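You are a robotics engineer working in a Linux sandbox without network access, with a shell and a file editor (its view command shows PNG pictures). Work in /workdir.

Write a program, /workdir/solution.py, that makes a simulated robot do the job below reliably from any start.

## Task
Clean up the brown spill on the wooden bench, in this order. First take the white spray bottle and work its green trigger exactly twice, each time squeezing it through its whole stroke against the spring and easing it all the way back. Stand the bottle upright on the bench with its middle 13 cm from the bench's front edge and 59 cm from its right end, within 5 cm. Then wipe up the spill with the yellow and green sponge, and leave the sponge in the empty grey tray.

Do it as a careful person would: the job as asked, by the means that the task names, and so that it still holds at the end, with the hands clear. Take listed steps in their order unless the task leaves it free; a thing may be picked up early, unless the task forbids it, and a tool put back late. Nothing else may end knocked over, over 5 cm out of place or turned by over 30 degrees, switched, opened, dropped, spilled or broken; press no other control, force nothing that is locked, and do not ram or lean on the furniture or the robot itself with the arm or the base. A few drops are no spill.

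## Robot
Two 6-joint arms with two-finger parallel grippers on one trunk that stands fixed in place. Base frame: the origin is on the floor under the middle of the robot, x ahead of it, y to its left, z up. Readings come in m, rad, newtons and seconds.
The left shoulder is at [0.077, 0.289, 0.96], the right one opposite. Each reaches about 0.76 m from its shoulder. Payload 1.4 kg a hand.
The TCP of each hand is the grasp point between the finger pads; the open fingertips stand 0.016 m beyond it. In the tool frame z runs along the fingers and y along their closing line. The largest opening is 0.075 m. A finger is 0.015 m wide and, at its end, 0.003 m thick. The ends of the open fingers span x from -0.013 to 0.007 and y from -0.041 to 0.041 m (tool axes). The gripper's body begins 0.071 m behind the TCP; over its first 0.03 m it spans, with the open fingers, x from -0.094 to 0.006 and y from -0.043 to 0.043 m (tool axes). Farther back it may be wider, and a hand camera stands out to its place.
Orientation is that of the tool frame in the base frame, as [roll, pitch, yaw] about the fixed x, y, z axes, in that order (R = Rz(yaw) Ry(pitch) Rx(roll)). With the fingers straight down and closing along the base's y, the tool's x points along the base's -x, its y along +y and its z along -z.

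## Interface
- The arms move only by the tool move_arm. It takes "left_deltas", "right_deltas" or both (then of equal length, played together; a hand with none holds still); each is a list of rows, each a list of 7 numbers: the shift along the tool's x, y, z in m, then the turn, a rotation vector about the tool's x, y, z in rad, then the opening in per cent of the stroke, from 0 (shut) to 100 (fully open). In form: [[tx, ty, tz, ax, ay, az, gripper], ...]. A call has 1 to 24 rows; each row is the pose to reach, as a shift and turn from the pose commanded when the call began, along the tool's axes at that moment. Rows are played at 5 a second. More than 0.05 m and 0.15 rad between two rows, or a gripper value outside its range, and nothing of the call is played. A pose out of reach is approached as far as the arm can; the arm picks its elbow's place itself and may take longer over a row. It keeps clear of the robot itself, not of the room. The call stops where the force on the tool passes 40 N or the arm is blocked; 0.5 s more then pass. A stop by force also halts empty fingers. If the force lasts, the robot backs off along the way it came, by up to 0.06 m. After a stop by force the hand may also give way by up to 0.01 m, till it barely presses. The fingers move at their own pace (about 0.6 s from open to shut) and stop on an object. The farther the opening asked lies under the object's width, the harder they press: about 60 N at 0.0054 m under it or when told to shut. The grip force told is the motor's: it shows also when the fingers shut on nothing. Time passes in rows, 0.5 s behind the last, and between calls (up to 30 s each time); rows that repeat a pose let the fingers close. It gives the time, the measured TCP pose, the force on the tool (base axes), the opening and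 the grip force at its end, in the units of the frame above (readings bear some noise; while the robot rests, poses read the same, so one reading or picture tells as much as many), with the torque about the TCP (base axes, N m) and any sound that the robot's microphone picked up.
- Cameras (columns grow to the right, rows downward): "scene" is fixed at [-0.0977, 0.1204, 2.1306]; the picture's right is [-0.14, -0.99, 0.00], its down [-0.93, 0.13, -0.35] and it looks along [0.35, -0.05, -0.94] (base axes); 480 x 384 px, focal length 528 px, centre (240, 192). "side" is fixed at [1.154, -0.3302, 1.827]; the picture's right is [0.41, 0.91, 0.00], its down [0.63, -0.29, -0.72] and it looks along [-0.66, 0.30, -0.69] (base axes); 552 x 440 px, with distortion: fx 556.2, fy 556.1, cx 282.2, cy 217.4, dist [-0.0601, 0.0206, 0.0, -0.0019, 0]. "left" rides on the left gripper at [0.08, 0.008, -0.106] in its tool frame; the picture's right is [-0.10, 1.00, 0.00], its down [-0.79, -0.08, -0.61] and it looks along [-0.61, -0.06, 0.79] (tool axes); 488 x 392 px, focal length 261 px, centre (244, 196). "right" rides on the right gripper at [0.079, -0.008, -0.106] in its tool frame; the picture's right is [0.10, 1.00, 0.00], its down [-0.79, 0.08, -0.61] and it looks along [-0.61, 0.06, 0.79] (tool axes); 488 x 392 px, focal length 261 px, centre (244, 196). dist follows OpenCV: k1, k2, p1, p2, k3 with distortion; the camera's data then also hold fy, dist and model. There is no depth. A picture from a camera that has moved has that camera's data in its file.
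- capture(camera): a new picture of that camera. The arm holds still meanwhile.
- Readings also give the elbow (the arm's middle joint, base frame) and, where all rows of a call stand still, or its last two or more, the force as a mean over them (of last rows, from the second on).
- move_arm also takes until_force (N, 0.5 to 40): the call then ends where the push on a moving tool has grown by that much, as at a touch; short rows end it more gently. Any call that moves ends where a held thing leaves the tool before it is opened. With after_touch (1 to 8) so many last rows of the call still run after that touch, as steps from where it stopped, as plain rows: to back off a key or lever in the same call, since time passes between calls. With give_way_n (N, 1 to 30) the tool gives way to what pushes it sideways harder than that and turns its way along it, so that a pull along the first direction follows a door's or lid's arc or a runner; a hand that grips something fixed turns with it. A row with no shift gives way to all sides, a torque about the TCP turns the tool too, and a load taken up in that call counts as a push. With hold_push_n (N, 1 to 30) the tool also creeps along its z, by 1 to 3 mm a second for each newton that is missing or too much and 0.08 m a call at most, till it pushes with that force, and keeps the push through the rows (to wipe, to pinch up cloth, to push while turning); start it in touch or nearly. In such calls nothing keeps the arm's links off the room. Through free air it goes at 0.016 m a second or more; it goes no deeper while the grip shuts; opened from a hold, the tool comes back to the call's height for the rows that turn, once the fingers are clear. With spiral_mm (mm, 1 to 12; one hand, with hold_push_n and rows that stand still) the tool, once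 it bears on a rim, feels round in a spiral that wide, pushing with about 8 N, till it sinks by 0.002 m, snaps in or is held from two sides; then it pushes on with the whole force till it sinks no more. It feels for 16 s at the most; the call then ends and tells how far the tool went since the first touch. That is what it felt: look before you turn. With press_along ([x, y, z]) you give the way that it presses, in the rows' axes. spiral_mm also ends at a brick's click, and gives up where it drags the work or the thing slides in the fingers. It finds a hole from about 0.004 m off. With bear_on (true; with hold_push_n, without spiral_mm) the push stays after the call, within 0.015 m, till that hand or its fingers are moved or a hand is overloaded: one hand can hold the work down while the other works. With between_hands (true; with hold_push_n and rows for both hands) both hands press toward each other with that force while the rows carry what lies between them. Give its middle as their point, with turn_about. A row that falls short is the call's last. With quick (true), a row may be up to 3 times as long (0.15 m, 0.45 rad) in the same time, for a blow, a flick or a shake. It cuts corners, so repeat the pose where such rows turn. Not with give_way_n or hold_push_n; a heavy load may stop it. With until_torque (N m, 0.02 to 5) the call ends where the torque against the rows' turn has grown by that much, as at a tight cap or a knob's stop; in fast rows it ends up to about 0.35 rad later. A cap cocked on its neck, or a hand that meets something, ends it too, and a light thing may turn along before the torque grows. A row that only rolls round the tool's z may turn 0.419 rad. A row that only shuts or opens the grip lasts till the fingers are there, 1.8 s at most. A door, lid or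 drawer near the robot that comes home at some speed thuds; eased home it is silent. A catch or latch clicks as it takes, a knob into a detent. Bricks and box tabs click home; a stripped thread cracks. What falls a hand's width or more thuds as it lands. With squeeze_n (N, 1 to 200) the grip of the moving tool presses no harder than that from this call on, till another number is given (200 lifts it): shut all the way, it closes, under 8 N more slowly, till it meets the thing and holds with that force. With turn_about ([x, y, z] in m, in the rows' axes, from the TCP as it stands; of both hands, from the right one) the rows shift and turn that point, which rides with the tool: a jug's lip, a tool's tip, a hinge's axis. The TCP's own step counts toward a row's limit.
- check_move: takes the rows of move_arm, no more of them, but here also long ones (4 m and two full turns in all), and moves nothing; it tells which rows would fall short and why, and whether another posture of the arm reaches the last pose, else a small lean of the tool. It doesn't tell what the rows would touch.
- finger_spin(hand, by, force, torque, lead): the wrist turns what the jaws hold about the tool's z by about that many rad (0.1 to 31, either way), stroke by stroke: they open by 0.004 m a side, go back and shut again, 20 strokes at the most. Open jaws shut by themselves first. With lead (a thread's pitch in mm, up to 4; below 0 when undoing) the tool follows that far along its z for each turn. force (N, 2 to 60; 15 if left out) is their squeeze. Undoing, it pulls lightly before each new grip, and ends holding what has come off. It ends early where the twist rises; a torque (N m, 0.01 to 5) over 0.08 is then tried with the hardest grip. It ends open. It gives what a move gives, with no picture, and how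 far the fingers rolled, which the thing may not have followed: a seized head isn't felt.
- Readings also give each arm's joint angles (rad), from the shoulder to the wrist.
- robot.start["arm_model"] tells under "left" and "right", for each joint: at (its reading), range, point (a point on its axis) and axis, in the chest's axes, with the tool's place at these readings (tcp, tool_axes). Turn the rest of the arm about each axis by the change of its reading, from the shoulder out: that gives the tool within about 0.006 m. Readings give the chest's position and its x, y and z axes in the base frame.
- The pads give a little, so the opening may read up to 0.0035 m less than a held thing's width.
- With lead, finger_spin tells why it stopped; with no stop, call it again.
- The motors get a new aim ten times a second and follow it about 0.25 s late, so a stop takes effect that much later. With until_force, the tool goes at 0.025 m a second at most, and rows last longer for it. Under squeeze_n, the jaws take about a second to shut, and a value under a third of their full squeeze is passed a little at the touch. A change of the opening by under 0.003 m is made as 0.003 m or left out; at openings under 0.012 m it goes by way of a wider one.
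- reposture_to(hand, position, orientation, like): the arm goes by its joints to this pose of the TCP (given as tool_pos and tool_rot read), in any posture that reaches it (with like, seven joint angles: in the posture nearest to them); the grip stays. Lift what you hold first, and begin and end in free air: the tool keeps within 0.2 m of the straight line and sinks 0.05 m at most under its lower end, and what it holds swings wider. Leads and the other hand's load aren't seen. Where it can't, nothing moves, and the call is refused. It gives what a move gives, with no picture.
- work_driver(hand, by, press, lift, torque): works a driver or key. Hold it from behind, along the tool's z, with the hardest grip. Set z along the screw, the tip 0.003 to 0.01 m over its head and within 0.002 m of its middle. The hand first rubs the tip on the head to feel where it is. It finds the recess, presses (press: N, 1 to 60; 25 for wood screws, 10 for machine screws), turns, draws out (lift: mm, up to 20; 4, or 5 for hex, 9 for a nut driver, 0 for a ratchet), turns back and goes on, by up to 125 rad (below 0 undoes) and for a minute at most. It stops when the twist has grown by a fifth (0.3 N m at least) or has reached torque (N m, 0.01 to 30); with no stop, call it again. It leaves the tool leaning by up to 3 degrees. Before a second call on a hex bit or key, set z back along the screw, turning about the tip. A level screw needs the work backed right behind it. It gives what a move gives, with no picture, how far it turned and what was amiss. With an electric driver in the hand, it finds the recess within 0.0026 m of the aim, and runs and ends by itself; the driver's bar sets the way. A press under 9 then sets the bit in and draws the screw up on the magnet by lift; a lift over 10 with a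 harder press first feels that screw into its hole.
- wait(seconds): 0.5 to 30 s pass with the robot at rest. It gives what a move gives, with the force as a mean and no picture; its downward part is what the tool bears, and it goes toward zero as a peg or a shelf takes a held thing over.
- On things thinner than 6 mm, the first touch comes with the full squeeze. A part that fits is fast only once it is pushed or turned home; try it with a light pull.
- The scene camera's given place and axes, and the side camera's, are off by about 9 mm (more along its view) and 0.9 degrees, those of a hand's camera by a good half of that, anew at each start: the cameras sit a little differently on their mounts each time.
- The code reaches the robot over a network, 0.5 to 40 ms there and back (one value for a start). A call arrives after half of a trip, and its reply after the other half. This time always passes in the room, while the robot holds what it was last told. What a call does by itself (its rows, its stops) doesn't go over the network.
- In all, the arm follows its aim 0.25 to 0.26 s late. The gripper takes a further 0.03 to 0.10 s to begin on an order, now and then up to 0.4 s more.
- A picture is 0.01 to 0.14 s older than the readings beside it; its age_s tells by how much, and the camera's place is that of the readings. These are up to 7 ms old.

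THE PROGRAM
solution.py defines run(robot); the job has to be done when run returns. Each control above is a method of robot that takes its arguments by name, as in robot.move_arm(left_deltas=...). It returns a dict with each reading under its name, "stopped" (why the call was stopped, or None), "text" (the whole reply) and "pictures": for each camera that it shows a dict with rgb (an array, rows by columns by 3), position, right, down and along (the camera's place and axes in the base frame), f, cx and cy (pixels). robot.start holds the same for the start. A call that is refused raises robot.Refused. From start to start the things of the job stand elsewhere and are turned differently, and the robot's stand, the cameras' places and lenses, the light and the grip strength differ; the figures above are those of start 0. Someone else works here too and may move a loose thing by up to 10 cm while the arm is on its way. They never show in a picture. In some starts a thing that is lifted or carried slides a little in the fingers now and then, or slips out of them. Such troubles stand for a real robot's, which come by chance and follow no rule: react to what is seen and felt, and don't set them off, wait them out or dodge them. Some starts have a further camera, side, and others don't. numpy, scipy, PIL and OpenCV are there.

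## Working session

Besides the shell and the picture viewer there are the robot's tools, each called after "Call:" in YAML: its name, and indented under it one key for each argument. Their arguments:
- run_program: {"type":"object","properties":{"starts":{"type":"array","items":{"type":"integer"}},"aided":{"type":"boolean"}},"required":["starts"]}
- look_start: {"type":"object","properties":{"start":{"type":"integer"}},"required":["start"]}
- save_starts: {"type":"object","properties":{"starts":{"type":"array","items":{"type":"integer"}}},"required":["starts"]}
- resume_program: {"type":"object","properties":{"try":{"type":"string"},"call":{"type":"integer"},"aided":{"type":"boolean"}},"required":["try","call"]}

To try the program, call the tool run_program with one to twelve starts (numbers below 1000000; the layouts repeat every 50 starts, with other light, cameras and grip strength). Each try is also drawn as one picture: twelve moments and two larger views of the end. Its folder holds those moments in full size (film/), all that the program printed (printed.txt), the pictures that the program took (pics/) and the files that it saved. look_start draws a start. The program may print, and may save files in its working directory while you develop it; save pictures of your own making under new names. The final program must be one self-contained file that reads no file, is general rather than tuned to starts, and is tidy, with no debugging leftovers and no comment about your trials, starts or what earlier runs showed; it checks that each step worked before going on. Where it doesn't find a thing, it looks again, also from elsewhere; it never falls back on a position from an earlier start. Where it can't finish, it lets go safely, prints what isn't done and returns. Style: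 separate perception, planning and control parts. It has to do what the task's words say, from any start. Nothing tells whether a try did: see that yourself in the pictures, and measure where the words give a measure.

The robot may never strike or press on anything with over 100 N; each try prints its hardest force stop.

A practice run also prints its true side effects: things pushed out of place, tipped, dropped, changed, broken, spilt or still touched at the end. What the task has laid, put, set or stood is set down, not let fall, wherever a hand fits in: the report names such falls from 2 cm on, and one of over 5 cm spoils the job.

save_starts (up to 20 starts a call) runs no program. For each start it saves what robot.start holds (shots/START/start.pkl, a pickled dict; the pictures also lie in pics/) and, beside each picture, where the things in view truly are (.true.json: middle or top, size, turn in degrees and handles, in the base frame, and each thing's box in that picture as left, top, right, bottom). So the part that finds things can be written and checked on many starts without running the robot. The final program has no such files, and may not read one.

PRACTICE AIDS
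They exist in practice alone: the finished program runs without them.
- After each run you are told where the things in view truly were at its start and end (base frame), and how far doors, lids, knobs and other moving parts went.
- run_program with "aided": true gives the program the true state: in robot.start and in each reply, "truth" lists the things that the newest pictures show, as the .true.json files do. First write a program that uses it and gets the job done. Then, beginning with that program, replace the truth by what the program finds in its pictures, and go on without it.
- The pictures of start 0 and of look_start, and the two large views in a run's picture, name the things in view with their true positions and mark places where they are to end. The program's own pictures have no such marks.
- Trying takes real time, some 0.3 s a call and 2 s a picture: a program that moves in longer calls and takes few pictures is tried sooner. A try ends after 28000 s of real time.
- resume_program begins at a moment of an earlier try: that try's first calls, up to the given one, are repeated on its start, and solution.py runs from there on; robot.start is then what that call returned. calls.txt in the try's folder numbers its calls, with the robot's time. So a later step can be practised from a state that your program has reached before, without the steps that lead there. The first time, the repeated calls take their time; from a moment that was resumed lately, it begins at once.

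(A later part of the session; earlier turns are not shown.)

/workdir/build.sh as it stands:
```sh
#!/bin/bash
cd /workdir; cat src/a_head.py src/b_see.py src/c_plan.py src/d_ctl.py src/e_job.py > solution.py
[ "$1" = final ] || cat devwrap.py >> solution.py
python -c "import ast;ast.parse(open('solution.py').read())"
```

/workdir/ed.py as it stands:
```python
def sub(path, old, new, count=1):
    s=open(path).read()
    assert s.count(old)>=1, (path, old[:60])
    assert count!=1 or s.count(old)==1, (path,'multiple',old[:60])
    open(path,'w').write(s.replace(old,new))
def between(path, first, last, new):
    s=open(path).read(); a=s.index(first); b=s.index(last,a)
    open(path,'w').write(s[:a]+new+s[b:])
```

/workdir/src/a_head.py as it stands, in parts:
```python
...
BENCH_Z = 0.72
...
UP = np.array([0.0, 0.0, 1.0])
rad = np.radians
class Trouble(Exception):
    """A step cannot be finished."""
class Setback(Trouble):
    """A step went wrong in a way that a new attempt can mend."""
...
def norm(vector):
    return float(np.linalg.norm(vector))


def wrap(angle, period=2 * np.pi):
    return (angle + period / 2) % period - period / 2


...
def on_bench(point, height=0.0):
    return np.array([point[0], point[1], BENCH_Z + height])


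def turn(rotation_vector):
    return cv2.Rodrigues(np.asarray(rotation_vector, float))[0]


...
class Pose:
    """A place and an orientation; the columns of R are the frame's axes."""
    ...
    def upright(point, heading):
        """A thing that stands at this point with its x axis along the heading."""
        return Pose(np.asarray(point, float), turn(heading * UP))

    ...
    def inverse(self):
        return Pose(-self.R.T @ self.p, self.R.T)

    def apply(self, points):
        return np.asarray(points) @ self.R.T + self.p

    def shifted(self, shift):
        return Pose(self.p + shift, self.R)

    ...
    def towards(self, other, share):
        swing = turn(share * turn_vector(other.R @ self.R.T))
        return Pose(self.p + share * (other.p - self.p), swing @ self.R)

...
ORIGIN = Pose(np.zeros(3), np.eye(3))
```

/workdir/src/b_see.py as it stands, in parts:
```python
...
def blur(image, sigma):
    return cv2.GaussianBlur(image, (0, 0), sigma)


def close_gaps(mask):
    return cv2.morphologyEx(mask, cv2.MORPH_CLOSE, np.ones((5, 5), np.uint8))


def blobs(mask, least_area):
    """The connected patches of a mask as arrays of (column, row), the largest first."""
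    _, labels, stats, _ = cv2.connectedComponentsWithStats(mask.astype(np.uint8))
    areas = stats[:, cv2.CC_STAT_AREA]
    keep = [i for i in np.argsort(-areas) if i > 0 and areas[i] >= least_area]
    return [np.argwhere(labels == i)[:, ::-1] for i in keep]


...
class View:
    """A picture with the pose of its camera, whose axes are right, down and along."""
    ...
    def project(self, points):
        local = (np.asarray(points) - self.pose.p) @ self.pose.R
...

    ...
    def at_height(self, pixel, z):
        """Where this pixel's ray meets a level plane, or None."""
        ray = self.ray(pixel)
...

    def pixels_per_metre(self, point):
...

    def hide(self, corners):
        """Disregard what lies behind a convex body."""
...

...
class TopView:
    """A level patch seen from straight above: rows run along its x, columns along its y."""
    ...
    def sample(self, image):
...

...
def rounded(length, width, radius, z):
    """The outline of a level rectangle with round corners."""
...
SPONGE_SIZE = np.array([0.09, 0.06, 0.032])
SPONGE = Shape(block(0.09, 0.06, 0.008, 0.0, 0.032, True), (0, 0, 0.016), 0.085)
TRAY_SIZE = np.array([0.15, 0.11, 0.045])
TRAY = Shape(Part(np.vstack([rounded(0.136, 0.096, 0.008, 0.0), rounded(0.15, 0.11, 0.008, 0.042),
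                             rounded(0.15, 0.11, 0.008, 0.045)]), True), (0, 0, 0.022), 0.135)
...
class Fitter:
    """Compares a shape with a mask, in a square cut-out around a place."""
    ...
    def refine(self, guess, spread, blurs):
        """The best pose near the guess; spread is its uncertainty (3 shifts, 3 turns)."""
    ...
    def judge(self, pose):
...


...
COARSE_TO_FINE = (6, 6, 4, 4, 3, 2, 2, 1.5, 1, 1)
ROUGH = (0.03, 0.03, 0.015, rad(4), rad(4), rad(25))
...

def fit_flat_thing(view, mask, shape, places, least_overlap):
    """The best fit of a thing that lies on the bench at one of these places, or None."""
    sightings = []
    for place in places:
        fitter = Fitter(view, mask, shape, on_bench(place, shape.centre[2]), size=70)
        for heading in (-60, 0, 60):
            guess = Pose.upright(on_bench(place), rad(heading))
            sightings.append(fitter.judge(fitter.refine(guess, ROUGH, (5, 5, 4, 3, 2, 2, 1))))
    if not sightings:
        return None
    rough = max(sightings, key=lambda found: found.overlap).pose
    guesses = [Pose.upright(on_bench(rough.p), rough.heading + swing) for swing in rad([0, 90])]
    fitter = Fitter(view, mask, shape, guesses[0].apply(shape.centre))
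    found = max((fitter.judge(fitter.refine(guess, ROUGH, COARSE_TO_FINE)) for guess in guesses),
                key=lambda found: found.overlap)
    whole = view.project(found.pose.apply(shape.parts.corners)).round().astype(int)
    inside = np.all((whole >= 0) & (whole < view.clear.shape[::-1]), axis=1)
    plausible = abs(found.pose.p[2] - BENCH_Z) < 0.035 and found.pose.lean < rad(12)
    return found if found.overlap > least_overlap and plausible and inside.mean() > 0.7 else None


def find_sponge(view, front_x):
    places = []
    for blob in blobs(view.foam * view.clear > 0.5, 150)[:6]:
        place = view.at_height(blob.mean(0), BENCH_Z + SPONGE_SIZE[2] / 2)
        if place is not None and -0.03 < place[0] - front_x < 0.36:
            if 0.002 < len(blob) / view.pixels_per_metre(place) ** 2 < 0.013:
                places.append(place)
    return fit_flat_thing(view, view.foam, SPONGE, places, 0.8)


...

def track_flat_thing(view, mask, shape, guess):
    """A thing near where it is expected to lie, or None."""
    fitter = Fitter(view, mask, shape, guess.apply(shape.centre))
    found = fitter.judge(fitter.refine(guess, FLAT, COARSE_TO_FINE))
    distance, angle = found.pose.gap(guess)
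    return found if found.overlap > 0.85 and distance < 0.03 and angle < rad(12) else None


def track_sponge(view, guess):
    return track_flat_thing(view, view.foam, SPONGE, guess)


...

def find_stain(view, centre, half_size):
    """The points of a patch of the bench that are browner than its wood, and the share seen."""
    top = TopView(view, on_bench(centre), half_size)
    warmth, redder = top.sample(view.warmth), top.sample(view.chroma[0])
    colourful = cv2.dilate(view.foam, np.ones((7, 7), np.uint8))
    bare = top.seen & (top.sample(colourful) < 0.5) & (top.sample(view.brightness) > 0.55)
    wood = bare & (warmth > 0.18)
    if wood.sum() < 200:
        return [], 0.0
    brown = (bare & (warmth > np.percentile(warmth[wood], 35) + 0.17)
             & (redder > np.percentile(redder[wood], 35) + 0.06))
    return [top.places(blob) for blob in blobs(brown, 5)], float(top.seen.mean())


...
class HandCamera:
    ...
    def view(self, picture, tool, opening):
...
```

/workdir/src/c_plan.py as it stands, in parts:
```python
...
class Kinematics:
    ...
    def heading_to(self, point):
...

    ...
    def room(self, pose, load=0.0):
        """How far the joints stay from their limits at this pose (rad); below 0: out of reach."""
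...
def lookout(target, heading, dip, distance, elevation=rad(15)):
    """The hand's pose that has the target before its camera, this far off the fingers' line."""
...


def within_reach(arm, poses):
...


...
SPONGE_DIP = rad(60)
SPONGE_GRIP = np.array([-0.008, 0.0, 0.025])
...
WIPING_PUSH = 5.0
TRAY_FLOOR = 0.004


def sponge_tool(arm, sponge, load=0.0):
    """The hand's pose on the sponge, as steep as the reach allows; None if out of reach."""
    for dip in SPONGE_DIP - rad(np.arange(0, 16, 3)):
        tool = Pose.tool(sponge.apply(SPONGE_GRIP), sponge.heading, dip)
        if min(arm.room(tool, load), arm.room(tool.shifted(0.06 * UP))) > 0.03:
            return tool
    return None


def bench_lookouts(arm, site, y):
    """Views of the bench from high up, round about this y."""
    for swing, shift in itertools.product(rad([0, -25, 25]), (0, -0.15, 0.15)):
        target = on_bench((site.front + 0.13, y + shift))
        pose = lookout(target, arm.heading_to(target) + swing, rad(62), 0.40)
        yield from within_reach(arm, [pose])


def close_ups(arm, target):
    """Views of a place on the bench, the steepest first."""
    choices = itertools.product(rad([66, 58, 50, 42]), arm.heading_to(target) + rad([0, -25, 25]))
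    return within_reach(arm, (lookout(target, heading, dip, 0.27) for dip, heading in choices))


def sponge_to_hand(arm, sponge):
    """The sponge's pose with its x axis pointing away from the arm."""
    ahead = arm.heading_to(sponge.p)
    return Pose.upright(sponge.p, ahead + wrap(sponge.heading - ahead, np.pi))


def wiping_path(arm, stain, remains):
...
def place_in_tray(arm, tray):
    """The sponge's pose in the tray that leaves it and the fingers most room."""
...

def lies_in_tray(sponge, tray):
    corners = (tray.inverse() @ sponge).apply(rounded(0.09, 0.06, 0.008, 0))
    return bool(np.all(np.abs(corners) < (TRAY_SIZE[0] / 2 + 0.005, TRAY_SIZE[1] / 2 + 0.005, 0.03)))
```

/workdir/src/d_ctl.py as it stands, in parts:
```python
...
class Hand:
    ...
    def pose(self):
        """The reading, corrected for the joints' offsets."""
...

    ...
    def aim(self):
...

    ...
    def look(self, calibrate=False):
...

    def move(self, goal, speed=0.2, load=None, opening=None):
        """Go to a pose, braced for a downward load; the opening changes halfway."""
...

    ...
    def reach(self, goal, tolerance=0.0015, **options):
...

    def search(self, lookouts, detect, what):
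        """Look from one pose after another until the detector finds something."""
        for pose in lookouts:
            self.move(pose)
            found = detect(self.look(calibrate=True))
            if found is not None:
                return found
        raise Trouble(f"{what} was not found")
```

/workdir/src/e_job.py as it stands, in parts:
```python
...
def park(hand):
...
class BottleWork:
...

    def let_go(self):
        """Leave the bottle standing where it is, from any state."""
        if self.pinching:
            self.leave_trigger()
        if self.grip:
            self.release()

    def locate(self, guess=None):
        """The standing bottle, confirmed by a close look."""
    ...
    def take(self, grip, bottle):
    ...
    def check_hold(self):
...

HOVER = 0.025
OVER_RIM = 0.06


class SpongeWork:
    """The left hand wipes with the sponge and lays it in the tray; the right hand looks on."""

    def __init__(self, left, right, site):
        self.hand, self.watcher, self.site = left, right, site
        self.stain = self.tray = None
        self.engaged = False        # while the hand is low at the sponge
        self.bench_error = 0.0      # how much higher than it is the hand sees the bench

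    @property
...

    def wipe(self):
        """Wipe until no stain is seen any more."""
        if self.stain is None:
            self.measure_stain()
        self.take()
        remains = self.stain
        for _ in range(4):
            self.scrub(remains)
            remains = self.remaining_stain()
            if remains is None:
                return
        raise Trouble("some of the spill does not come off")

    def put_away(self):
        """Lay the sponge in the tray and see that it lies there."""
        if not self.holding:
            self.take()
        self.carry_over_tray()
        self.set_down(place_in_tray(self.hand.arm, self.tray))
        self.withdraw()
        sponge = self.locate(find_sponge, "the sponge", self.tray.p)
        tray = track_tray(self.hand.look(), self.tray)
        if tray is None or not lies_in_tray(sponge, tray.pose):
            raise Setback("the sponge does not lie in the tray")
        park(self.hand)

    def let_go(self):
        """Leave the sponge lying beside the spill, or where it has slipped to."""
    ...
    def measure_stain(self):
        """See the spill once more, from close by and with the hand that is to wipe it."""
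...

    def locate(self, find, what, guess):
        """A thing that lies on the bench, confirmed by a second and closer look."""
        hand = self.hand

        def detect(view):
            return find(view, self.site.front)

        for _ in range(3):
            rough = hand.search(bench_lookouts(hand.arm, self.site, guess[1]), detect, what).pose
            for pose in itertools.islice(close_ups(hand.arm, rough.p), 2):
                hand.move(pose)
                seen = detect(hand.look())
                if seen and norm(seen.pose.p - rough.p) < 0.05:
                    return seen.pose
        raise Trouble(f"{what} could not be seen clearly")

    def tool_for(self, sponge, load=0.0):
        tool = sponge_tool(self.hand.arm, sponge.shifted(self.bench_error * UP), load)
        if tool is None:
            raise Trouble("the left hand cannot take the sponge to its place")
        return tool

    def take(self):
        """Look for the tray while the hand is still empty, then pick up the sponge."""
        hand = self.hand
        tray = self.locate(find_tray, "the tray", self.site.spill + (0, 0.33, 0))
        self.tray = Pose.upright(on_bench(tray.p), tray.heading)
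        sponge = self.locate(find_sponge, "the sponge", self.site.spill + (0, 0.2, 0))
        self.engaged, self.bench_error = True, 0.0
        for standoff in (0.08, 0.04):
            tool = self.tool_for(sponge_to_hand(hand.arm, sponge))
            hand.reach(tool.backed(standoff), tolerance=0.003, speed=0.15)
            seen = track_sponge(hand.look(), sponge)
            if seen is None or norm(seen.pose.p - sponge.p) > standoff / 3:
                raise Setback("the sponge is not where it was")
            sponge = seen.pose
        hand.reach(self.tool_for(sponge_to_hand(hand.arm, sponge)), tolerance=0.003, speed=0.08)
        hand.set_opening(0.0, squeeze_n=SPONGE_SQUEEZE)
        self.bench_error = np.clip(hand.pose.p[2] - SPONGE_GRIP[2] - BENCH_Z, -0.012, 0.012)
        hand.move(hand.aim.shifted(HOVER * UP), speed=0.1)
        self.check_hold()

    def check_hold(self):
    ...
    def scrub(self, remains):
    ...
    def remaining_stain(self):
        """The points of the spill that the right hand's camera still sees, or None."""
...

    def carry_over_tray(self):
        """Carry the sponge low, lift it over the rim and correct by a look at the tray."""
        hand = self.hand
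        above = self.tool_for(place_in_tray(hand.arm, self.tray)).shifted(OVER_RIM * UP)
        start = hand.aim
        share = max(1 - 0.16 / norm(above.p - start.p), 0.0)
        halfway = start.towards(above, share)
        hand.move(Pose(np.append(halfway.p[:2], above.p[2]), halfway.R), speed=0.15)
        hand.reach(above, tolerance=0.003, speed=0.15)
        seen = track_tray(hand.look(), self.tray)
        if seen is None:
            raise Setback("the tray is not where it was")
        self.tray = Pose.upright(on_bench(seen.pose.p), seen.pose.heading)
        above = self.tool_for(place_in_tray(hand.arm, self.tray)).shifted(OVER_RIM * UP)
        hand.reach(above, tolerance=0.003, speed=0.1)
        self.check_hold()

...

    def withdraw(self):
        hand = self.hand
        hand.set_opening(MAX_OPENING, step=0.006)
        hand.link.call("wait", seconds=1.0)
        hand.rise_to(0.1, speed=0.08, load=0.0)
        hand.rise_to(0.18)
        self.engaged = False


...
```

```bash
cd /workdir && cat > t25.py <<'EOF'
from lib import *
def unview(v):
    V=View({'rgb':v[3],'f':v[5],'cx':v[6][0]+.5,'cy':v[6][1]+.5},Pose(v[1],v[2])); V.clear=v[4].astype(np.float32); return V
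def hide_walls(view,tray):
    eye = tray.inverse().apply(view.pose.p)
    corners = TRAY.parts.corners * (1, 1, 1.15)
    for axis in (0, 1):
        wall = corners[corners[:, axis] * np.sign(eye[axis]) > TRAY_SIZE[axis] / 2 - 0.016]
        if abs(eye[axis]) > TRAY_SIZE[axis] / 2:
            view.hide(tray.apply(wall))
def raw(view, mask, shape, places):
    sightings = []
    for place in places:
        fitter = Fitter(view, mask, shape, on_bench(place, shape.centre[2]), size=70)
        for heading in (-60, 0, 60):
            guess = Pose.upright(on_bench(place), rad(heading))
            sightings.append(fitter.judge(fitter.refine(guess, ROUGH, (5, 5, 4, 3, 2, 2, 1))))
    rough = max(sightings, key=lambda found: found.overlap).pose
    guesses = [Pose.upright(on_bench(rough.p), rough.heading + swing) for swing in rad([0, 90])]
    fitter = Fitter(view, mask, shape, guesses[0].apply(shape.centre))
    f=max((fitter.judge(fitter.refine(guess, ROUGH, COARSE_TO_FINE)) for guess in guesses), key=lambda found: found.overlap)
    W=(0.03,0.03,0.015,rad(20),rad(20),rad(25))
    gs=[Pose(on_bench(f.pose.p,0.02),turn(f.pose.heading*UP)@turn(v)) for v in rad([(0,25,0),(0,-25,0),(25,0,0),(-25,0,0)])]
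    g=max((fitter.judge(fitter.refine(guess, W, COARSE_TO_FINE)) for guess in gs), key=lambda found: found.overlap)
    return f,g
for run in sys.argv[1:]:
    notes=pickle.load(open(run+'/notes.pkl','rb')); log=pickle.load(open(run+'/log.pkl','rb'))
    w=[i for i,(n,k,r) in enumerate(log) if n=='wait'][0]
    tray=None
    for i,n,a,o in notes:
        if i<w and n=='track_tray' and o: tray=Pose.upright(on_bench(o[1]),Pose(o[1],o[2]).heading)
        if i>w and n=='find_sponge':
            V=unview(a[0]); t={x['name']:x for x in log[i][2].get('truth') or []}
            hide_walls(V,tray)
            b=blobs(V.foam*V.clear>0.5,150); c=np.array(t['sponge']['centre'])
            pl=min((V.at_height(x.mean(0),0.736) for x in b if V.at_height(x.mean(0),0.736) is not None),key=lambda p:norm(p-c))
            s=f'{run[5:]} {i}'
            for f in raw(V,V.foam,SPONGE,[pl]):
                P=f.pose
                s+=f' | err {np.round(1000*(P.apply(SPONGE.centre)-c))} z %.3f top %.3f lean %.0f h %.0f o %.3f'%(P.p[2]-0.72,P.apply(rounded(0.09,0.06,0.008,0))[:,2].max()-0.72,np.degrees(P.lean),np.degrees(P.heading),f.overlap)
            print(s)
EOF
python t25.py runs/027_*
```

```text
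027_start29 162 | err [-5. -4.  6.] z 0.010 top 0.011 lean 0 h 52 o 0.982 | err [-13.  -4.  15.] z 0.019 top 0.022 lean 4 h 49 o 0.983
027_start29 164 | err [-0. -2.  8.] z 0.012 top 0.012 lean 0 h 52 o 0.975 | err [-5. -0. 12.] z 0.016 top 0.022 lean 7 h 48 o 0.975
027_start30 142 | err [-6.  5. 11.] z 0.015 top 0.016 lean 1 h -36 o 0.978 | err [-8.  5. 13.] z 0.017 top 0.018 lean 2 h -36 o 0.979
027_start30 144 | err [-5.  6.  7.] z 0.011 top 0.012 lean 1 h -36 o 0.976 | err [-7.  5.  9.] z 0.013 top 0.015 lean 3 h -35 o 0.977
027_start32 159 | err [-1.  1.  2.] z 0.006 top 0.007 lean 0 h 68 o 0.977 | err [-6. -0.  8.] z 0.012 top 0.017 lean 5 h 71 o 0.977
027_start32 161 | err [-4.  2.  6.] z 0.010 top 0.010 lean 0 h 68 o 0.985 | err [-5.  2.  6.] z 0.010 top 0.012 lean 2 h 66 o 0.984
027_start34 143 | err [-2.  3. 14.] z 0.018 top 0.020 lean 2 h 17 o 0.967 | err [-8.  2. 21.] z 0.025 top 0.030 lean 6 h 16 o 0.972
027_start34 145 | err [-1.  2. 10.] z 0.014 top 0.017 lean 3 h 17 o 0.968 | err [-3.  2. 13.] z 0.017 top 0.021 lean 5 h 17 o 0.973
027_start35 138 | err [-6.  2.  6.] z 0.010 top 0.011 lean 1 h 18 o 0.959 | err [-25.  -3.  11.] z 0.016 top 0.029 lean 16 h 18 o 0.979
027_start35 140 | err [-8. -1. 11.] z 0.015 top 0.016 lean 0 h 15 o 0.989 | err [-7. -1. 12.] z 0.016 top 0.018 lean 3 h 15 o 0.988
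027_start35 142 | err [-4.  3.  6.] z 0.010 top 0.011 lean 1 h 16 o 0.979 | err [-5.  3.  6.] z 0.010 top 0.012 lean 2 h 17 o 0.979
027_start35 144 | err [-4.  1.  5.] z 0.009 top 0.010 lean 1 h 19 o 0.951 | err [-23.  -3.  10.] z 0.014 top 0.028 lean 16 h 18 o 0.972
027_start35 146 | err [-7. -1. 10.] z 0.014 top 0.014 lean 0 h 15 o 0.992 | err [-7. -2. 10.] z 0.014 top 0.015 lean 3 h 15 o 0.990
027_start35 148 | err [-3.  3.  6.] z 0.010 top 0.010 lean 0 h 15 o 0.985 | err [-4.  4.  7.] z 0.011 top 0.012 lean 2 h 14 o 0.985
027_start35 150 | err [3. 2. 1.] z 0.005 top 0.005 lean 1 h 19 o 0.946 | err [-21.  -4.   9.] z 0.014 top 0.027 lean 16 h 19 o 0.974
027_start35 152 | err [-7. -2. 10.] z 0.014 top 0.014 lean 0 h 15 o 0.992 | err [-7. -2. 10.] z 0.014 top 0.016 lean 2 h 15 o 0.990
027_start35 154 | err [-4.  3.  6.] z 0.010 top 0.010 lean 0 h 15 o 0.985 | err [-4.  3.  7.] z 0.011 top 0.012 lean 2 h 14 o 0.984
027_start36 121 | err [-17.   5.  11.] z 0.015 top 0.016 lean 1 h -13 o 0.956 | err [-23.   6.  18.] z 0.022 top 0.026 lean 5 h -12 o 0.976
027_start36 123 | err [-1.  5.  4.] z 0.008 top 0.008 lean 0 h -13 o 0.972 | err [-8.  2. 14.] z 0.018 top 0.026 lean 9 h -9 o 0.975
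027_start36 125 | err [-10.   6.  14.] z 0.018 top 0.019 lean 0 h -12 o 0.989 | err [-11.   7.  15.] z 0.019 top 0.020 lean 1 h -12 o 0.988
027_start37 139 | err [-3.  0.  3.] z 0.007 top 0.008 lean 1 h -54 o 0.970 | err [-9. -1.  8.] z 0.012 top 0.014 lean 2 h -53 o 0.973
027_start37 141 | err [-1. -2.  7.] z 0.011 top 0.011 lean 0 h -53 o 0.979 | err [-2. -3.  8.] z 0.012 top 0.017 lean 5 h -50 o 0.980
027_start38 144 | err [-18.   3.  16.] z 0.020 top 0.020 lean 0 h 0 o 0.982 | err [-14.   3.  18.] z 0.022 top 0.030 lean 9 h -0 o 0.982
027_start38 146 | err [-13.   3.  11.] z 0.015 top 0.016 lean 1 h 0 o 0.982 | err [-12.   3.  13.] z 0.017 top 0.022 lean 6 h -0 o 0.985
027_start39 137 | err [-1.  1.  5.] z 0.009 top 0.009 lean 1 h 10 o 0.959 | err [-16.   2.  17.] z 0.021 top 0.025 lean 4 h 7 o 0.971
027_start39 139 | err [-9.  1.  9.] z 0.013 top 0.013 lean 0 h 7 o 0.988 | err [-8.  0.  9.] z 0.013 top 0.015 lean 3 h 7 o 0.988
027_start39 141 | err [-2.  4.  4.] z 0.008 top 0.008 lean 0 h 8 o 0.983 | err [-3.  4.  5.] z 0.009 top 0.011 lean 2 h 8 o 0.983
027_start40 149 | err [-4.  1. 23.] z 0.046 top 0.048 lean 2 h -6 o 0.947 | err [-8.  2. 27.] z 0.050 top 0.053 lean 5 h -4 o 0.959
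027_start40 151 | err [-1. -6. 20.] z 0.043 top 0.047 lean 5 h -3 o 0.942 | err [-8. -7. 26.] z 0.050 top 0.057 lean 11 h 1 o 0.950
027_start40 153 | err [-9. 12. 24.] z 0.047 top 0.048 lean 1 h -8 o 0.960 | err [-10.  12.  26.] z 0.049 top 0.049 lean 1 h -8 o 0.963
027_start40 155 | err [-3.  9. 18.] z 0.041 top 0.043 lean 3 h -10 o 0.947 | err [-6.  8. 12.] z 0.037 top 0.059 lean 29 h -7 o 0.960
027_start40 157 | err [-6.  2. 21.] z 0.044 top 0.046 lean 3 h -7 o 0.965 | err [-1.  0. 10.] z 0.036 top 0.068 lean 39 h -8 o 0.976
027_start40 159 | err [-0. 15. 13.] z 0.036 top 0.039 lean 3 h -13 o 0.941 | err [-9. 17. 10.] z 0.035 top 0.055 lean 26 h -7 o 0.968
027_start40 161 | err [-0. -6. 16.] z 0.039 top 0.045 lean 6 h 0 o 0.935 | err [ 4. -2.  9.] z 0.035 top 0.059 lean 30 h -8 o 0.952
027_start40 163 | err [  3. -11.  11.] z 0.034 top 0.040 lean 7 h 2 o 0.924 | err [ 6. -9. 10.] z 0.034 top 0.051 lean 21 h -3 o 0.944
027_start40 165 | err [-5.  4. 18.] z 0.041 top 0.045 lean 4 h -4 o 0.956 | err [-5.  5. 13.] z 0.038 top 0.061 lean 30 h -8 o 0.980
027_start41 116 | err [-19.  -0.  16.] z 0.020 top 0.020 lean 0 h 13 o 0.980 | err [-25.  -2.  18.] z 0.022 top 0.027 lean 7 h 13 o 0.977
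027_start41 118 | err [-10.  -5.  11.] z 0.015 top 0.016 lean 1 h 11 o 0.977 | err [-16.  -7.  15.] z 0.019 top 0.022 lean 3 h 12 o 0.982
027_start41 120 | err [-6.  5.  4.] z 0.008 top 0.008 lean 0 h 14 o 0.975 | err [-11.   5.   8.] z 0.012 top 0.013 lean 1 h 13 o 0.978
027_start41 122 | err [-12.   1.  11.] z 0.015 top 0.016 lean 0 h 12 o 0.988 | err [-13.   0.  12.] z 0.016 top 0.017 lean 2 h 13 o 0.987
027_start42 164 | err [-8. -5.  5.] z 0.009 top 0.009 lean 0 h 91 o 0.984 | err [-11.  -6.   8.] z 0.012 top 0.016 lean 4 h 95 o 0.985
027_start42 166 | err [-5. -5. 10.] z 0.014 top 0.015 lean 1 h -88 o 0.985 | err [-6. -5. 11.] z 0.015 top 0.016 lean 2 h -87 o 0.985
```

```bash
cd /workdir && python - <<'EOF'
from ed import *
sub('src/b_see.py','''    plausible = abs(found.pose.p[2] - BENCH_Z) < 0.035 and found.pose.lean < rad(12)
''','''    plausible = -0.035 < found.pose.p[2] - BENCH_Z < highest and found.pose.lean < rad(12)
''')
sub('src/b_see.py','''def fit_flat_thing(view, mask, shape, places, least_overlap):''','''def fit_flat_thing(view, mask, shape, places, least_overlap, highest):''')
between('src/b_see.py','def find_sponge(view, front_x):','def track_flat_thing(','''def hide_near_walls(view, tray):
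    """Disregard the walls that stand between the camera and the inside of the tray."""
    eye = tray.inverse().apply(view.pose.p)
    corners = TRAY.parts.corners * (1, 1, 1.15)
    for axis, half in enumerate(TRAY_SIZE[:2] / 2):
        if abs(eye[axis]) > half:
            view.hide(tray.apply(corners[corners[:, axis] * np.sign(eye[axis]) > half - 0.016]))


def hide_sponge(view):
    view.clear *= cv2.dilate(view.foam, np.ones((9, 9), np.uint8)) < 0.5


def find_sponge(view, front_x, tray):
    """The sponge on the bench, in the tray or on its rim, or None."""
    hide_near_walls(view, tray)
    places = []
    for blob in blobs(view.foam * view.clear > 0.5, 150)[:6]:
        place = view.at_height(blob.mean(0), BENCH_Z + SPONGE_SIZE[2] / 2)
        if place is not None and -0.03 < place[0] - front_x < 0.36:
            if 0.002 < len(blob) / view.pixels_per_metre(place) ** 2 < 0.016:
                places.append(place)
    return fit_flat_thing(view, view.foam, SPONGE, places, least_overlap=0.8, highest=0.065)


def find_tray(view, front_x):
    """The tray, empty or with the sponge in it, or None."""
    top = TopView(view, (front_x + 0.16, 0.1, BENCH_Z + 0.025), (0.2, 0.7), cell=0.005)
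    grey = top.sample(view.grey + 0.5 * view.foam) * top.seen * (top.points[..., 0] > front_x)
    contrast = blur(grey, 6) - blur(grey, 18)
    peaks = (contrast == cv2.dilate(contrast, np.ones((15, 15), np.uint8))) & (contrast > 0.25)
    places = top.points[peaks][np.argsort(-contrast[peaks])][:4]
    hide_sponge(view)
    mask = close_gaps(view.grey)
    return fit_flat_thing(view, mask, TRAY, places, least_overlap=0.85, highest=0.035)


''')
between('src/b_see.py','def track_sponge(view, guess):','def find_stain(','''def track_sponge(view, guess, tray):
    hide_near_walls(view, tray)
    return track_flat_thing(view, view.foam, SPONGE, guess)


def track_tray(view, guess):
    hide_sponge(view)
    return track_flat_thing(view, close_gaps(view.grey), TRAY, guess)


''')
EOF
cat > t26.py <<'EOF'
from lib import *
from multiprocessing import Pool
def unview(v):
    V=View({'rgb':v[3],'f':v[5],'cx':v[6][0]+.5,'cy':v[6][1]+.5},Pose(v[1],v[2])); V.clear=v[4].astype(np.float32); return V
def one(run):
    out=[]
    try: notes=pickle.load(open(run+'/notes.pkl','rb')); log=pickle.load(open(run+'/log.pkl','rb'))
    except Exception: return out
    truth={}
    for i,n,a,o in notes:
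        for t in log[i][2].get('truth') or []: truth[t['name']]=t
        if n in('find_sponge','find_tray') and 'fittings tray' in truth:
            tr=find_tray(unview(a[0]),a[1]); c=np.array(truth['fittings tray']['centre'])
            V=unview(a[0]); px=V.project(c); vis=20<px[0]<468 and 20<px[1]<372 and V.clear[int(px[1]),int(px[0])]
            if tr is None: out.append((run,i,n,'tray none',vis))
            else: out.append((run,i,n,'tray',round(float(tr.overlap),2),round(1000*norm(tr.pose.apply(TRAY.centre)-c))))
    return out
with Pool(8) as p: res=sum(p.map(one,sys.argv[1:]),[])
ok=[r for r in res if r[3]=='tray']
print(len(res),len(ok),np.percentile([r[4] for r in ok],[0,2,10,50]),np.percentile([r[5] for r in ok],[50,90,98,100]))
for r in res:
    if (r[3]=='tray' and r[5]>30) or (r[3]=='tray none' and r[4]): print(r)
EOF
nproc; time python t26.py runs/02[2367]_*
```

```text
2
395 279 [0.85  0.93  0.948 0.97 ] [ 6.   10.   13.44 31.  ]
('runs/022_start11', 82, 'find_sponge', 'tray none', np.float32(1.0))
('runs/022_start11', 98, 'find_sponge', 'tray none', np.float32(1.0))
('runs/022_start11', 116, 'find_sponge', 'tray none', np.float32(1.0))
('runs/022_start11', 135, 'find_sponge', 'tray none', np.float32(1.0))
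('runs/022_start11', 153, 'find_sponge', 'tray none', np.float32(1.0))
('runs/022_start11', 170, 'find_sponge', 'tray none', np.float32(1.0))
('runs/022_start11', 187, 'find_sponge', 'tray none', np.float32(1.0))
('runs/022_start11', 205, 'find_sponge', 'tray none', np.float32(1.0))
('runs/022_start12', 117, 'find_sponge', 'tray none', np.float32(1.0))
('runs/022_start13', 86, 'find_sponge', 'tray none', np.float32(1.0))
('runs/022_start14', 123, 'find_sponge', 'tray none', np.float32(1.0))
('runs/022_start15', 123, 'find_sponge', 'tray none', np.float32(1.0))
('runs/022_start17', 79, 'find_sponge', 'tray none', np.float32(1.0))
('runs/022_start7', 91, 'find_tray', 'tray none', np.float32(1.0))
('runs/022_start7', 93, 'find_tray', 'tray none', np.float32(1.0))
('runs/022_start7', 97, 'find_tray', 'tray', 0.88, 31)
('runs/022_start7', 101, 'find_sponge', 'tray none', np.float32(1.0))
('runs/022_start7', 103, 'find_sponge', 'tray none', np.float32(1.0))
('runs/022_start7', 106, 'find_sponge', 'tray none', np.float32(1.0))
('runs/022_start7', 141, 'find_sponge', 'tray none', np.float32(1.0))
('runs/023_start11', 100, 'find_sponge', 'tray none', np.float32(1.0))
('runs/023_start11', 116, 'find_sponge', 'tray none', np.float32(1.0))
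('runs/023_start11', 133, 'find_sponge', 'tray none', np.float32(1.0))
('runs/023_start11', 151, 'find_sponge', 'tray none', np.float32(1.0))
('runs/023_start11', 170, 'find_sponge', 'tray none', np.float32(1.0))
('runs/023_start11', 187, 'find_sponge', 'tray none', np.float32(1.0))
('runs/023_start11', 206, 'find_sponge', 'tray none', np.float32(1.0))
('runs/023_start11', 223, 'find_sponge', 'tray none', np.float32(1.0))
('runs/023_start18', 96, 'find_sponge', 'tray none', np.float32(1.0))
('runs/023_start19', 96, 'find_sponge', 'tray none', np.float32(1.0))
('runs/023_start21', 118, 'find_sponge', 'tray none', np.float32(1.0))
('runs/026_start11', 86, 'find_sponge', 'tray none', np.float32(1.0))
('runs/026_start29', 128, 'find_sponge', 'tray none', np.float32(1.0))
('runs/026_start5', 122, 'find_sponge', 'tray none', np.float32(1.0))
('runs/027_start29', 121, 'find_sponge', 'tray none', np.float32(1.0))
('runs/027_start34', 103, 'find_sponge', 'tray none', np.float32(1.0))
('runs/027_start35', 140, 'find_sponge', 'tray none', np.float32(1.0))
('runs/027_start35', 146, 'find_sponge', 'tray none', np.float32(1.0))
('runs/027_start35', 152, 'find_sponge', 'tray none', np.float32(1.0))
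('runs/027_start36', 81, 'find_sponge', 'tray none', np.float32(1.0))
('runs/027_start37', 101, 'find_sponge', 'tray none', np.float32(1.0))
('runs/027_start38', 104, 'find_sponge', 'tray none', np.float32(1.0))
('runs/027_start39', 99, 'find_sponge', 'tray none', np.float32(1.0))
('runs/027_start41', 77, 'find_sponge', 'tray none', np.float32(1.0))
('runs/027_start42', 118, 'find_sponge', 'tray none', np.float32(1.0))
real	0m33.798s
user	1m2.345s
sys	0m3.298s
```

```bash
cd /workdir && python nv.py runs/022_start7 v/a.png 4 0.7 88 145; cat > t27.py <<'EOF'
from lib import *
def unview(v):
    V=View({'rgb':v[3],'f':v[5],'cx':v[6][0]+.5,'cy':v[6][1]+.5},Pose(v[1],v[2])); V.clear=v[4].astype(np.float32); return V
notes=pickle.load(open(sys.argv[1]+'/notes.pkl','rb'))
ims=[]
for i,n,a,o in notes:
    if str(i) in sys.argv[2:]:
        V=unview(a[0]); g=close_gaps(V.grey)*V.clear
        ims.append(np.vstack([V.rgb[...,::-1],np.dstack([g*255]*3)]).astype(np.uint8))
cv2.imwrite('v/b.png',cv2.resize(np.hstack(ims),None,fx=0.7,fy=0.7))
EOF
python t27.py runs/022_start7 91 93 97 141
```

```text
88 find_bottle [ 0.467 -0.249  0.943] h=-10 lean=0.9 o=0.91 e=11.1 pivot err [ 8.  5. -5.] dh=-1 tilt=0
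91 find_tray None
93 find_tray None
95 find_tray None
97 find_tray [0.357 0.284 0.749] h=-5 lean=4.0 o=0.88 e=172.3 err [-22.   1.   7.]
99 find_tray [0.379 0.283 0.738] h=-2 lean=0.8 o=0.98 e=174.7 err [-0.  0. -4.]
101 find_sponge [0.381 0.155 0.745] h=-29 lean=3.2 o=0.97 e=64.5 err [-5.  5.  9.]
103 find_sponge [0.381 0.153 0.744] h=-29 lean=3.1 o=0.97 e=62.1 err [-5.  3.  8.]
106 find_sponge [0.381 0.155 0.741] h=-28 lean=2.6 o=0.97 e=55.7 err [-5.  5.  5.]
108 find_sponge [0.382 0.155 0.739] h=-28 lean=2.4 o=0.96 e=51.9 err [-4.  5.  3.]
128 find_stain [] 1.0
132 track_tray [0.381 0.283 0.739] h=-2 lean=0.1 o=0.99 e=104.3 err [ 2.  0. -3.]
141 find_sponge [0.382 0.284 0.747] h=-4 lean=2.9 o=0.97 e=66.8 err [-5.  3.  7.]
143 find_sponge [0.381 0.282 0.746] h=-4 lean=3.3 o=0.97 e=63.6 err [-6.  1.  6.]
144 track_tray [0.378 0.283 0.739] h=-2 lean=0.0 o=0.95 e=92.0 err [-1. -0. -3.]
```

View /workdir/v/b.png

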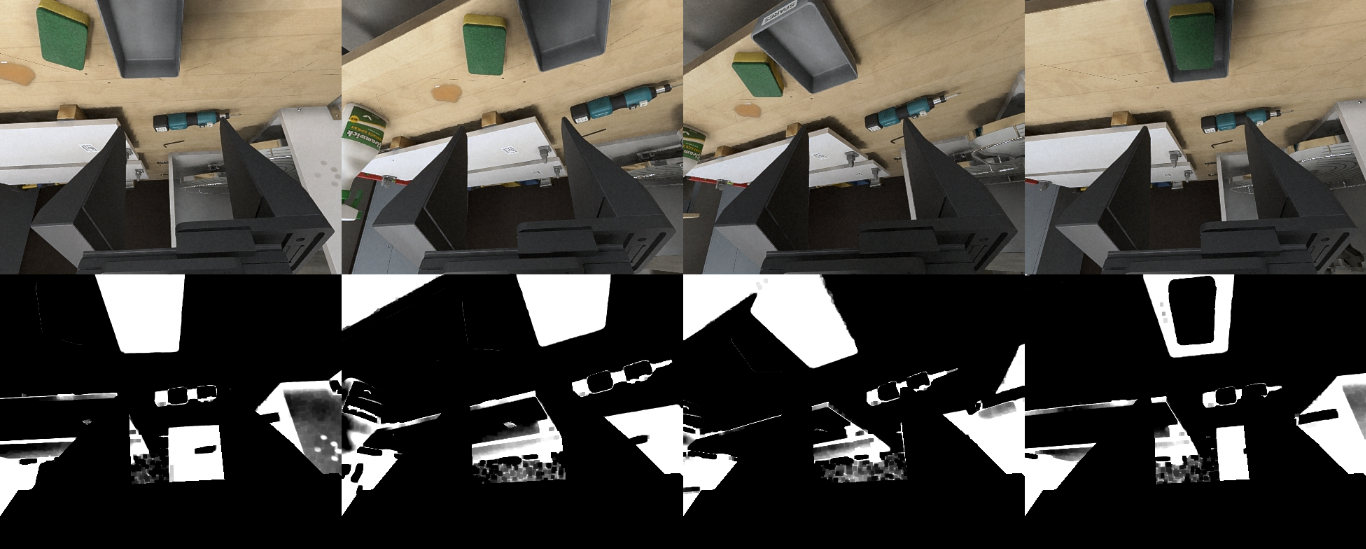

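```bash
cd /workdir && python - <<'EOF'
from ed import *
between('src/c_plan.py','def bench_lookouts(arm, site, y):','def close_ups(arm, target):','''def bench_lookouts(arm, place):
    """Views of the bench from high up, round about this place."""
    views = (((0, 0, 0), 62), ((-0.08, 0, 0), 72), ((0, -0.15, 0), 62), ((0, 0.15, 0), 62))
    for swing, (shift, dip) in itertools.product(rad([0, -25, 25]), views):
        target = on_bench(place) + shift
        pose = lookout(target, arm.heading_to(target) + swing, rad(dip), 0.40)
        yield from within_reach(arm, [pose])


''')
sub('src/c_plan.py','''    return Pose.upright(sponge.p, ahead + wrap(sponge.heading - ahead, np.pi))
''','''    place = on_bench(sponge.p, min(sponge.p[2] - BENCH_Z, 0.4 * TRAY_SIZE[2]))
    return Pose.upright(place, ahead + wrap(sponge.heading - ahead, np.pi))
''')
sub('src/c_plan.py','''    """The sponge's pose with its x axis pointing away from the arm."""
''','''    """The sponge's pose with its x axis pointing away from the arm.

    One that leans on the tray's rim is seen too high, so its height is limited.
    """
''')
s=open('src/c_plan.py').read()
a=s.index('def lies_in_tray(')
open('src/c_plan.py','w').write(s[:a]+'''def way_into_tray(arm, tray):
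    """Poses of the sponge from over the rim down to the tray's floor.

    Crosswise it barely fits, so there its near end goes in first and is drawn to the near wall.
    """
    sponge = place_in_tray(arm, tray)
    if abs(np.cos(sponge.heading - tray.heading)) > 0.7:
        return [sponge.shifted(OVER_RIM * UP), sponge]
    rim, tilted = TRAY_SIZE[2] - TRAY_FLOOR, turn((0, -rad(20), 0))
    steps = (Pose(np.array([0.0, 0.0, rim + 0.035]), tilted), Pose(rim * UP, tilted),
             Pose(np.array([-0.02, 0.0, rim]), tilted), ORIGIN.shifted((-0.014, 0.0, 0.0)))
    return [sponge @ step for step in steps]


def lies_in_tray(sponge, tray):
    """Whether the sponge is between the tray's walls and down on its floor."""
    return bool(np.all(np.abs(tray.inverse().apply(sponge.p)) < (0.045, 0.035, 0.027)))


''')
between('src/c_plan.py','def sponge_tool(arm, sponge, load=0.0):','def bench_lookouts(','''def sponge_tool(arm, sponge, load=0.0):
    """The hand's pose on the sponge, as steep as the reach allows; None if out of reach."""
    for dip in SPONGE_DIP - rad(np.arange(0, 16, 3)):
        tool = sponge @ Pose.tool(SPONGE_GRIP, 0.0, dip)
        if min(arm.room(tool, load), arm.room(tool.shifted(OVER_RIM * UP))) > 0.03:
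            return tool
    return None


''')
sub('src/c_plan.py','''TRAY_FLOOR = 0.004
''','''TRAY_FLOOR = 0.004
HOVER = 0.025
OVER_RIM = 0.06
''')
sub('src/e_job.py','''HOVER = 0.025
OVER_RIM = 0.06


class SpongeWork''','''
class SpongeWork''')
between('src/e_job.py','    def wipe(self):','    def let_go(self):\n        """Leave the sponge','''    def wipe(self):
        """Wipe until no stain is seen any more."""
        if self.stain is None:
            self.measure_stain()
        self.take(self.locate_sponge(self.site.spill + (-0.04, 0.2, 0)))
        remains = self.stain
        for _ in range(4):
            self.scrub(remains)
            remains = self.remaining_stain()
            if remains is None:
                return
        raise Trouble("some of the spill does not come off")

    def put_away(self):
        """Lay the sponge in the tray, again until it is seen to lie there."""
        last_place = self.site.spill + (0, 0.15, 0)
        for _ in range(4):
            if self.holding:
                self.lay_in_tray()
                last_place = self.tray.p
            sponge = self.locate_sponge(last_place)
            if lies_in_tray(sponge, self.tray):
                return park(self.hand)
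            self.take(sponge)
        raise Trouble("the sponge does not stay in the tray")

''')
between('src/e_job.py','    def locate(self, find, what, guess):','    def tool_for(','''    def locate(self, detect, what, place):
        """A thing on the bench, once two looks agree of which the second is from close by."""
        hand, last = self.hand, None
        for _ in range(6):
            last = last or hand.search(bench_lookouts(hand.arm, place), detect, what)
            lookouts = itertools.islice(close_ups(hand.arm, last.pose.p), 3)
            seen = hand.scan(lookouts, detect)
            if seen and norm(seen.pose.p - last.pose.p) < 0.04:
                return seen.pose
            last = seen
        raise Trouble(f"{what} could not be seen clearly")

    def locate_sponge(self, place):
        """Find the tray first, as it may hide part of the sponge, and then the sponge."""
        front = self.site.front
        tray_place = self.tray.p if self.tray else self.site.spill + (-0.04, 0.33, 0)
        tray = self.locate(lambda view: find_tray(view, front), "the tray", tray_place)
        self.tray = Pose.upright(on_bench(tray.p), tray.heading)
        return self.locate(lambda view: find_sponge(view, front, self.tray), "the sponge", place)

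''')
between('src/e_job.py','    def take(self):','        self.engaged, self.bench_error = True, 0.0','''    def take(self, sponge):
        hand = self.hand
''')
sub('src/e_job.py','track_sponge(hand.look(), sponge)','track_sponge(hand.look(), sponge, self.tray)')
between('src/e_job.py','    def carry_over_tray(self):','    def withdraw(self):','''    def lay_in_tray(self):
        """Carry the sponge low, lift it over the rim, correct by a look and let it down."""
        hand = self.hand
        above = self.tool_for(place_in_tray(hand.arm, self.tray)).shifted(OVER_RIM * UP)
        halfway = hand.aim.towards(above, max(1 - 0.16 / norm(above.p - hand.aim.p), 0.0))
        hand.move(Pose(np.append(halfway.p[:2], above.p[2]), halfway.R), speed=0.15)
        hand.reach(above, tolerance=0.003, speed=0.15)
        seen = track_tray(hand.look(), self.tray)
        if seen is None:
            raise Setback("the tray is not where it was")
        self.tray = Pose.upright(on_bench(seen.pose.p), seen.pose.heading)
        first, *others, last = way_into_tray(hand.arm, self.tray)
        hand.reach(self.tool_for(first), tolerance=0.003, speed=0.1)
        self.check_hold()
        for sponge in others:
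            hand.move(self.tool_for(sponge), speed=0.06)
        self.set_down(last)
        self.withdraw()

    def set_down(self, sponge):
        tool = self.tool_for(sponge)
        self.hand.move(tool, speed=0.06)
        self.hand.move(tool, speed=0.06, load=-1.0)

''')
between('src/d_ctl.py','    def search(self, lookouts, detect, what):','        raise Trouble(f"{what} was not found")','''    def scan(self, lookouts, detect, calibrate=False):
        """Look from one pose after another until the detector finds something; else None."""
        for pose in lookouts:
            self.move(pose)
            found = detect(self.look(calibrate))
            if found is not None:
                return found
        return None

    def search(self, lookouts, detect, what):
        """Scan from high up, which also serves to calibrate, for something that must be there."""
        found = self.scan(lookouts, detect, calibrate=True)
        if found is None:
''')
sub('src/d_ctl.py','''        raise Trouble(f"{what} was not found")''','''            raise Trouble(f"{what} was not found")
        return found''')
EOF
./build.sh; tail -22 src/d_ctl.py; sed -n '/^# ---- The sponge/,/def take/p' src/e_job.py
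```

```text
    def rise_to(self, height, **options):
        """Go straight up, unless the hand is that high over the bench already."""
        if self.aim.p[2] < BENCH_Z + height - 0.002:
            self.move(raised(self.arm, self.aim, height), **options)

    def scan(self, lookouts, detect, calibrate=False):
        """Look from one pose after another until the detector finds something; else None."""
        for pose in lookouts:
            self.move(pose)
            found = detect(self.look(calibrate))
            if found is not None:
                return found
        return None

    def search(self, lookouts, detect, what):
        """Scan from high up, which also serves to calibrate, for something that must be there."""
        found = self.scan(lookouts, detect, calibrate=True)
        if found is None:
            raise Trouble(f"{what} was not found")
        return found


# ---- The sponge ----


class SpongeWork:
    """The left hand wipes with the sponge and lays it in the tray; the right hand looks on."""

    def __init__(self, left, right, site):
        self.hand, self.watcher, self.site = left, right, site
        self.stain = self.tray = None
        self.engaged = False        # while the hand is low at the sponge
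        self.bench_error = 0.0      # how much higher than it is the hand sees the bench

    @property
    def holding(self):
        return self.hand.opening == 0 and self.hand.width > EMPTY

    def wipe(self):
        """Wipe until no stain is seen any more."""
        if self.stain is None:
            self.measure_stain()
        self.take(self.locate_sponge(self.site.spill + (-0.04, 0.2, 0)))
        remains = self.stain
        for _ in range(4):
            self.scrub(remains)
            remains = self.remaining_stain()
            if remains is None:
                return
        raise Trouble("some of the spill does not come off")

    def put_away(self):
        """Lay the sponge in the tray, again until it is seen to lie there."""
        last_place = self.site.spill + (0, 0.15, 0)
        for _ in range(4):
            if self.holding:
                self.lay_in_tray()
                last_place = self.tray.p
            sponge = self.locate_sponge(last_place)
            if lies_in_tray(sponge, self.tray):
                return park(self.hand)
            self.take(sponge)
        raise Trouble("the sponge does not stay in the tray")

    def let_go(self):
        """Leave the sponge lying beside the spill, or where it has slipped to."""
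        if self.holding:
            place = beside_spill(self.hand.arm, self.site)
            self.hand.rise_to(SPONGE_GRIP[2] + HOVER, load=0.0)
            self.hand.move(Pose(on_bench(place.p, self.hand.aim.p[2] - BENCH_Z),
                                self.tool_for(place).R), speed=0.15)
            self.set_down(place)
        if self.engaged:
            self.withdraw()

    def measure_stain(self):
        """See the spill once more, from close by and with the hand that is to wipe it."""
        spill = self.site.spill
        self.stain = self.hand.search(close_ups(self.hand.arm, spill),
                                      lambda view: find_spill(view, spill, (0.08, 0.1)),
                                      "the spill")
        self.site.spill = self.stain.mean(0)

    def locate(self, detect, what, place):
        """A thing on the bench, once two looks agree of which the second is from close by."""
        hand, last = self.hand, None
        for _ in range(6):
            last = last or hand.search(bench_lookouts(hand.arm, place), detect, what)
            lookouts = itertools.islice(close_ups(hand.arm, last.pose.p), 3)
            seen = hand.scan(lookouts, detect)
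            if seen and norm(seen.pose.p - last.pose.p) < 0.04:
                return seen.pose
            last = seen
        raise Trouble(f"{what} could not be seen clearly")

    def locate_sponge(self, place):
        """Find the tray first, as it may hide part of the sponge, and then the sponge."""
        front = self.site.front
        tray_place = self.tray.p if self.tray else self.site.spill + (-0.04, 0.33, 0)
        tray = self.locate(lambda view: find_tray(view, front), "the tray", tray_place)
        self.tray = Pose.upright(on_bench(tray.p), tray.heading)
        return self.locate(lambda view: find_sponge(view, front, self.tray), "the sponge", place)

    def tool_for(self, sponge, load=0.0):
        tool = sponge_tool(self.hand.arm, sponge.shifted(self.bench_error * UP), load)
        if tool is None:
            raise Trouble("the left hand cannot take the sponge to its place")
        return tool

    def take(self, sponge):
```

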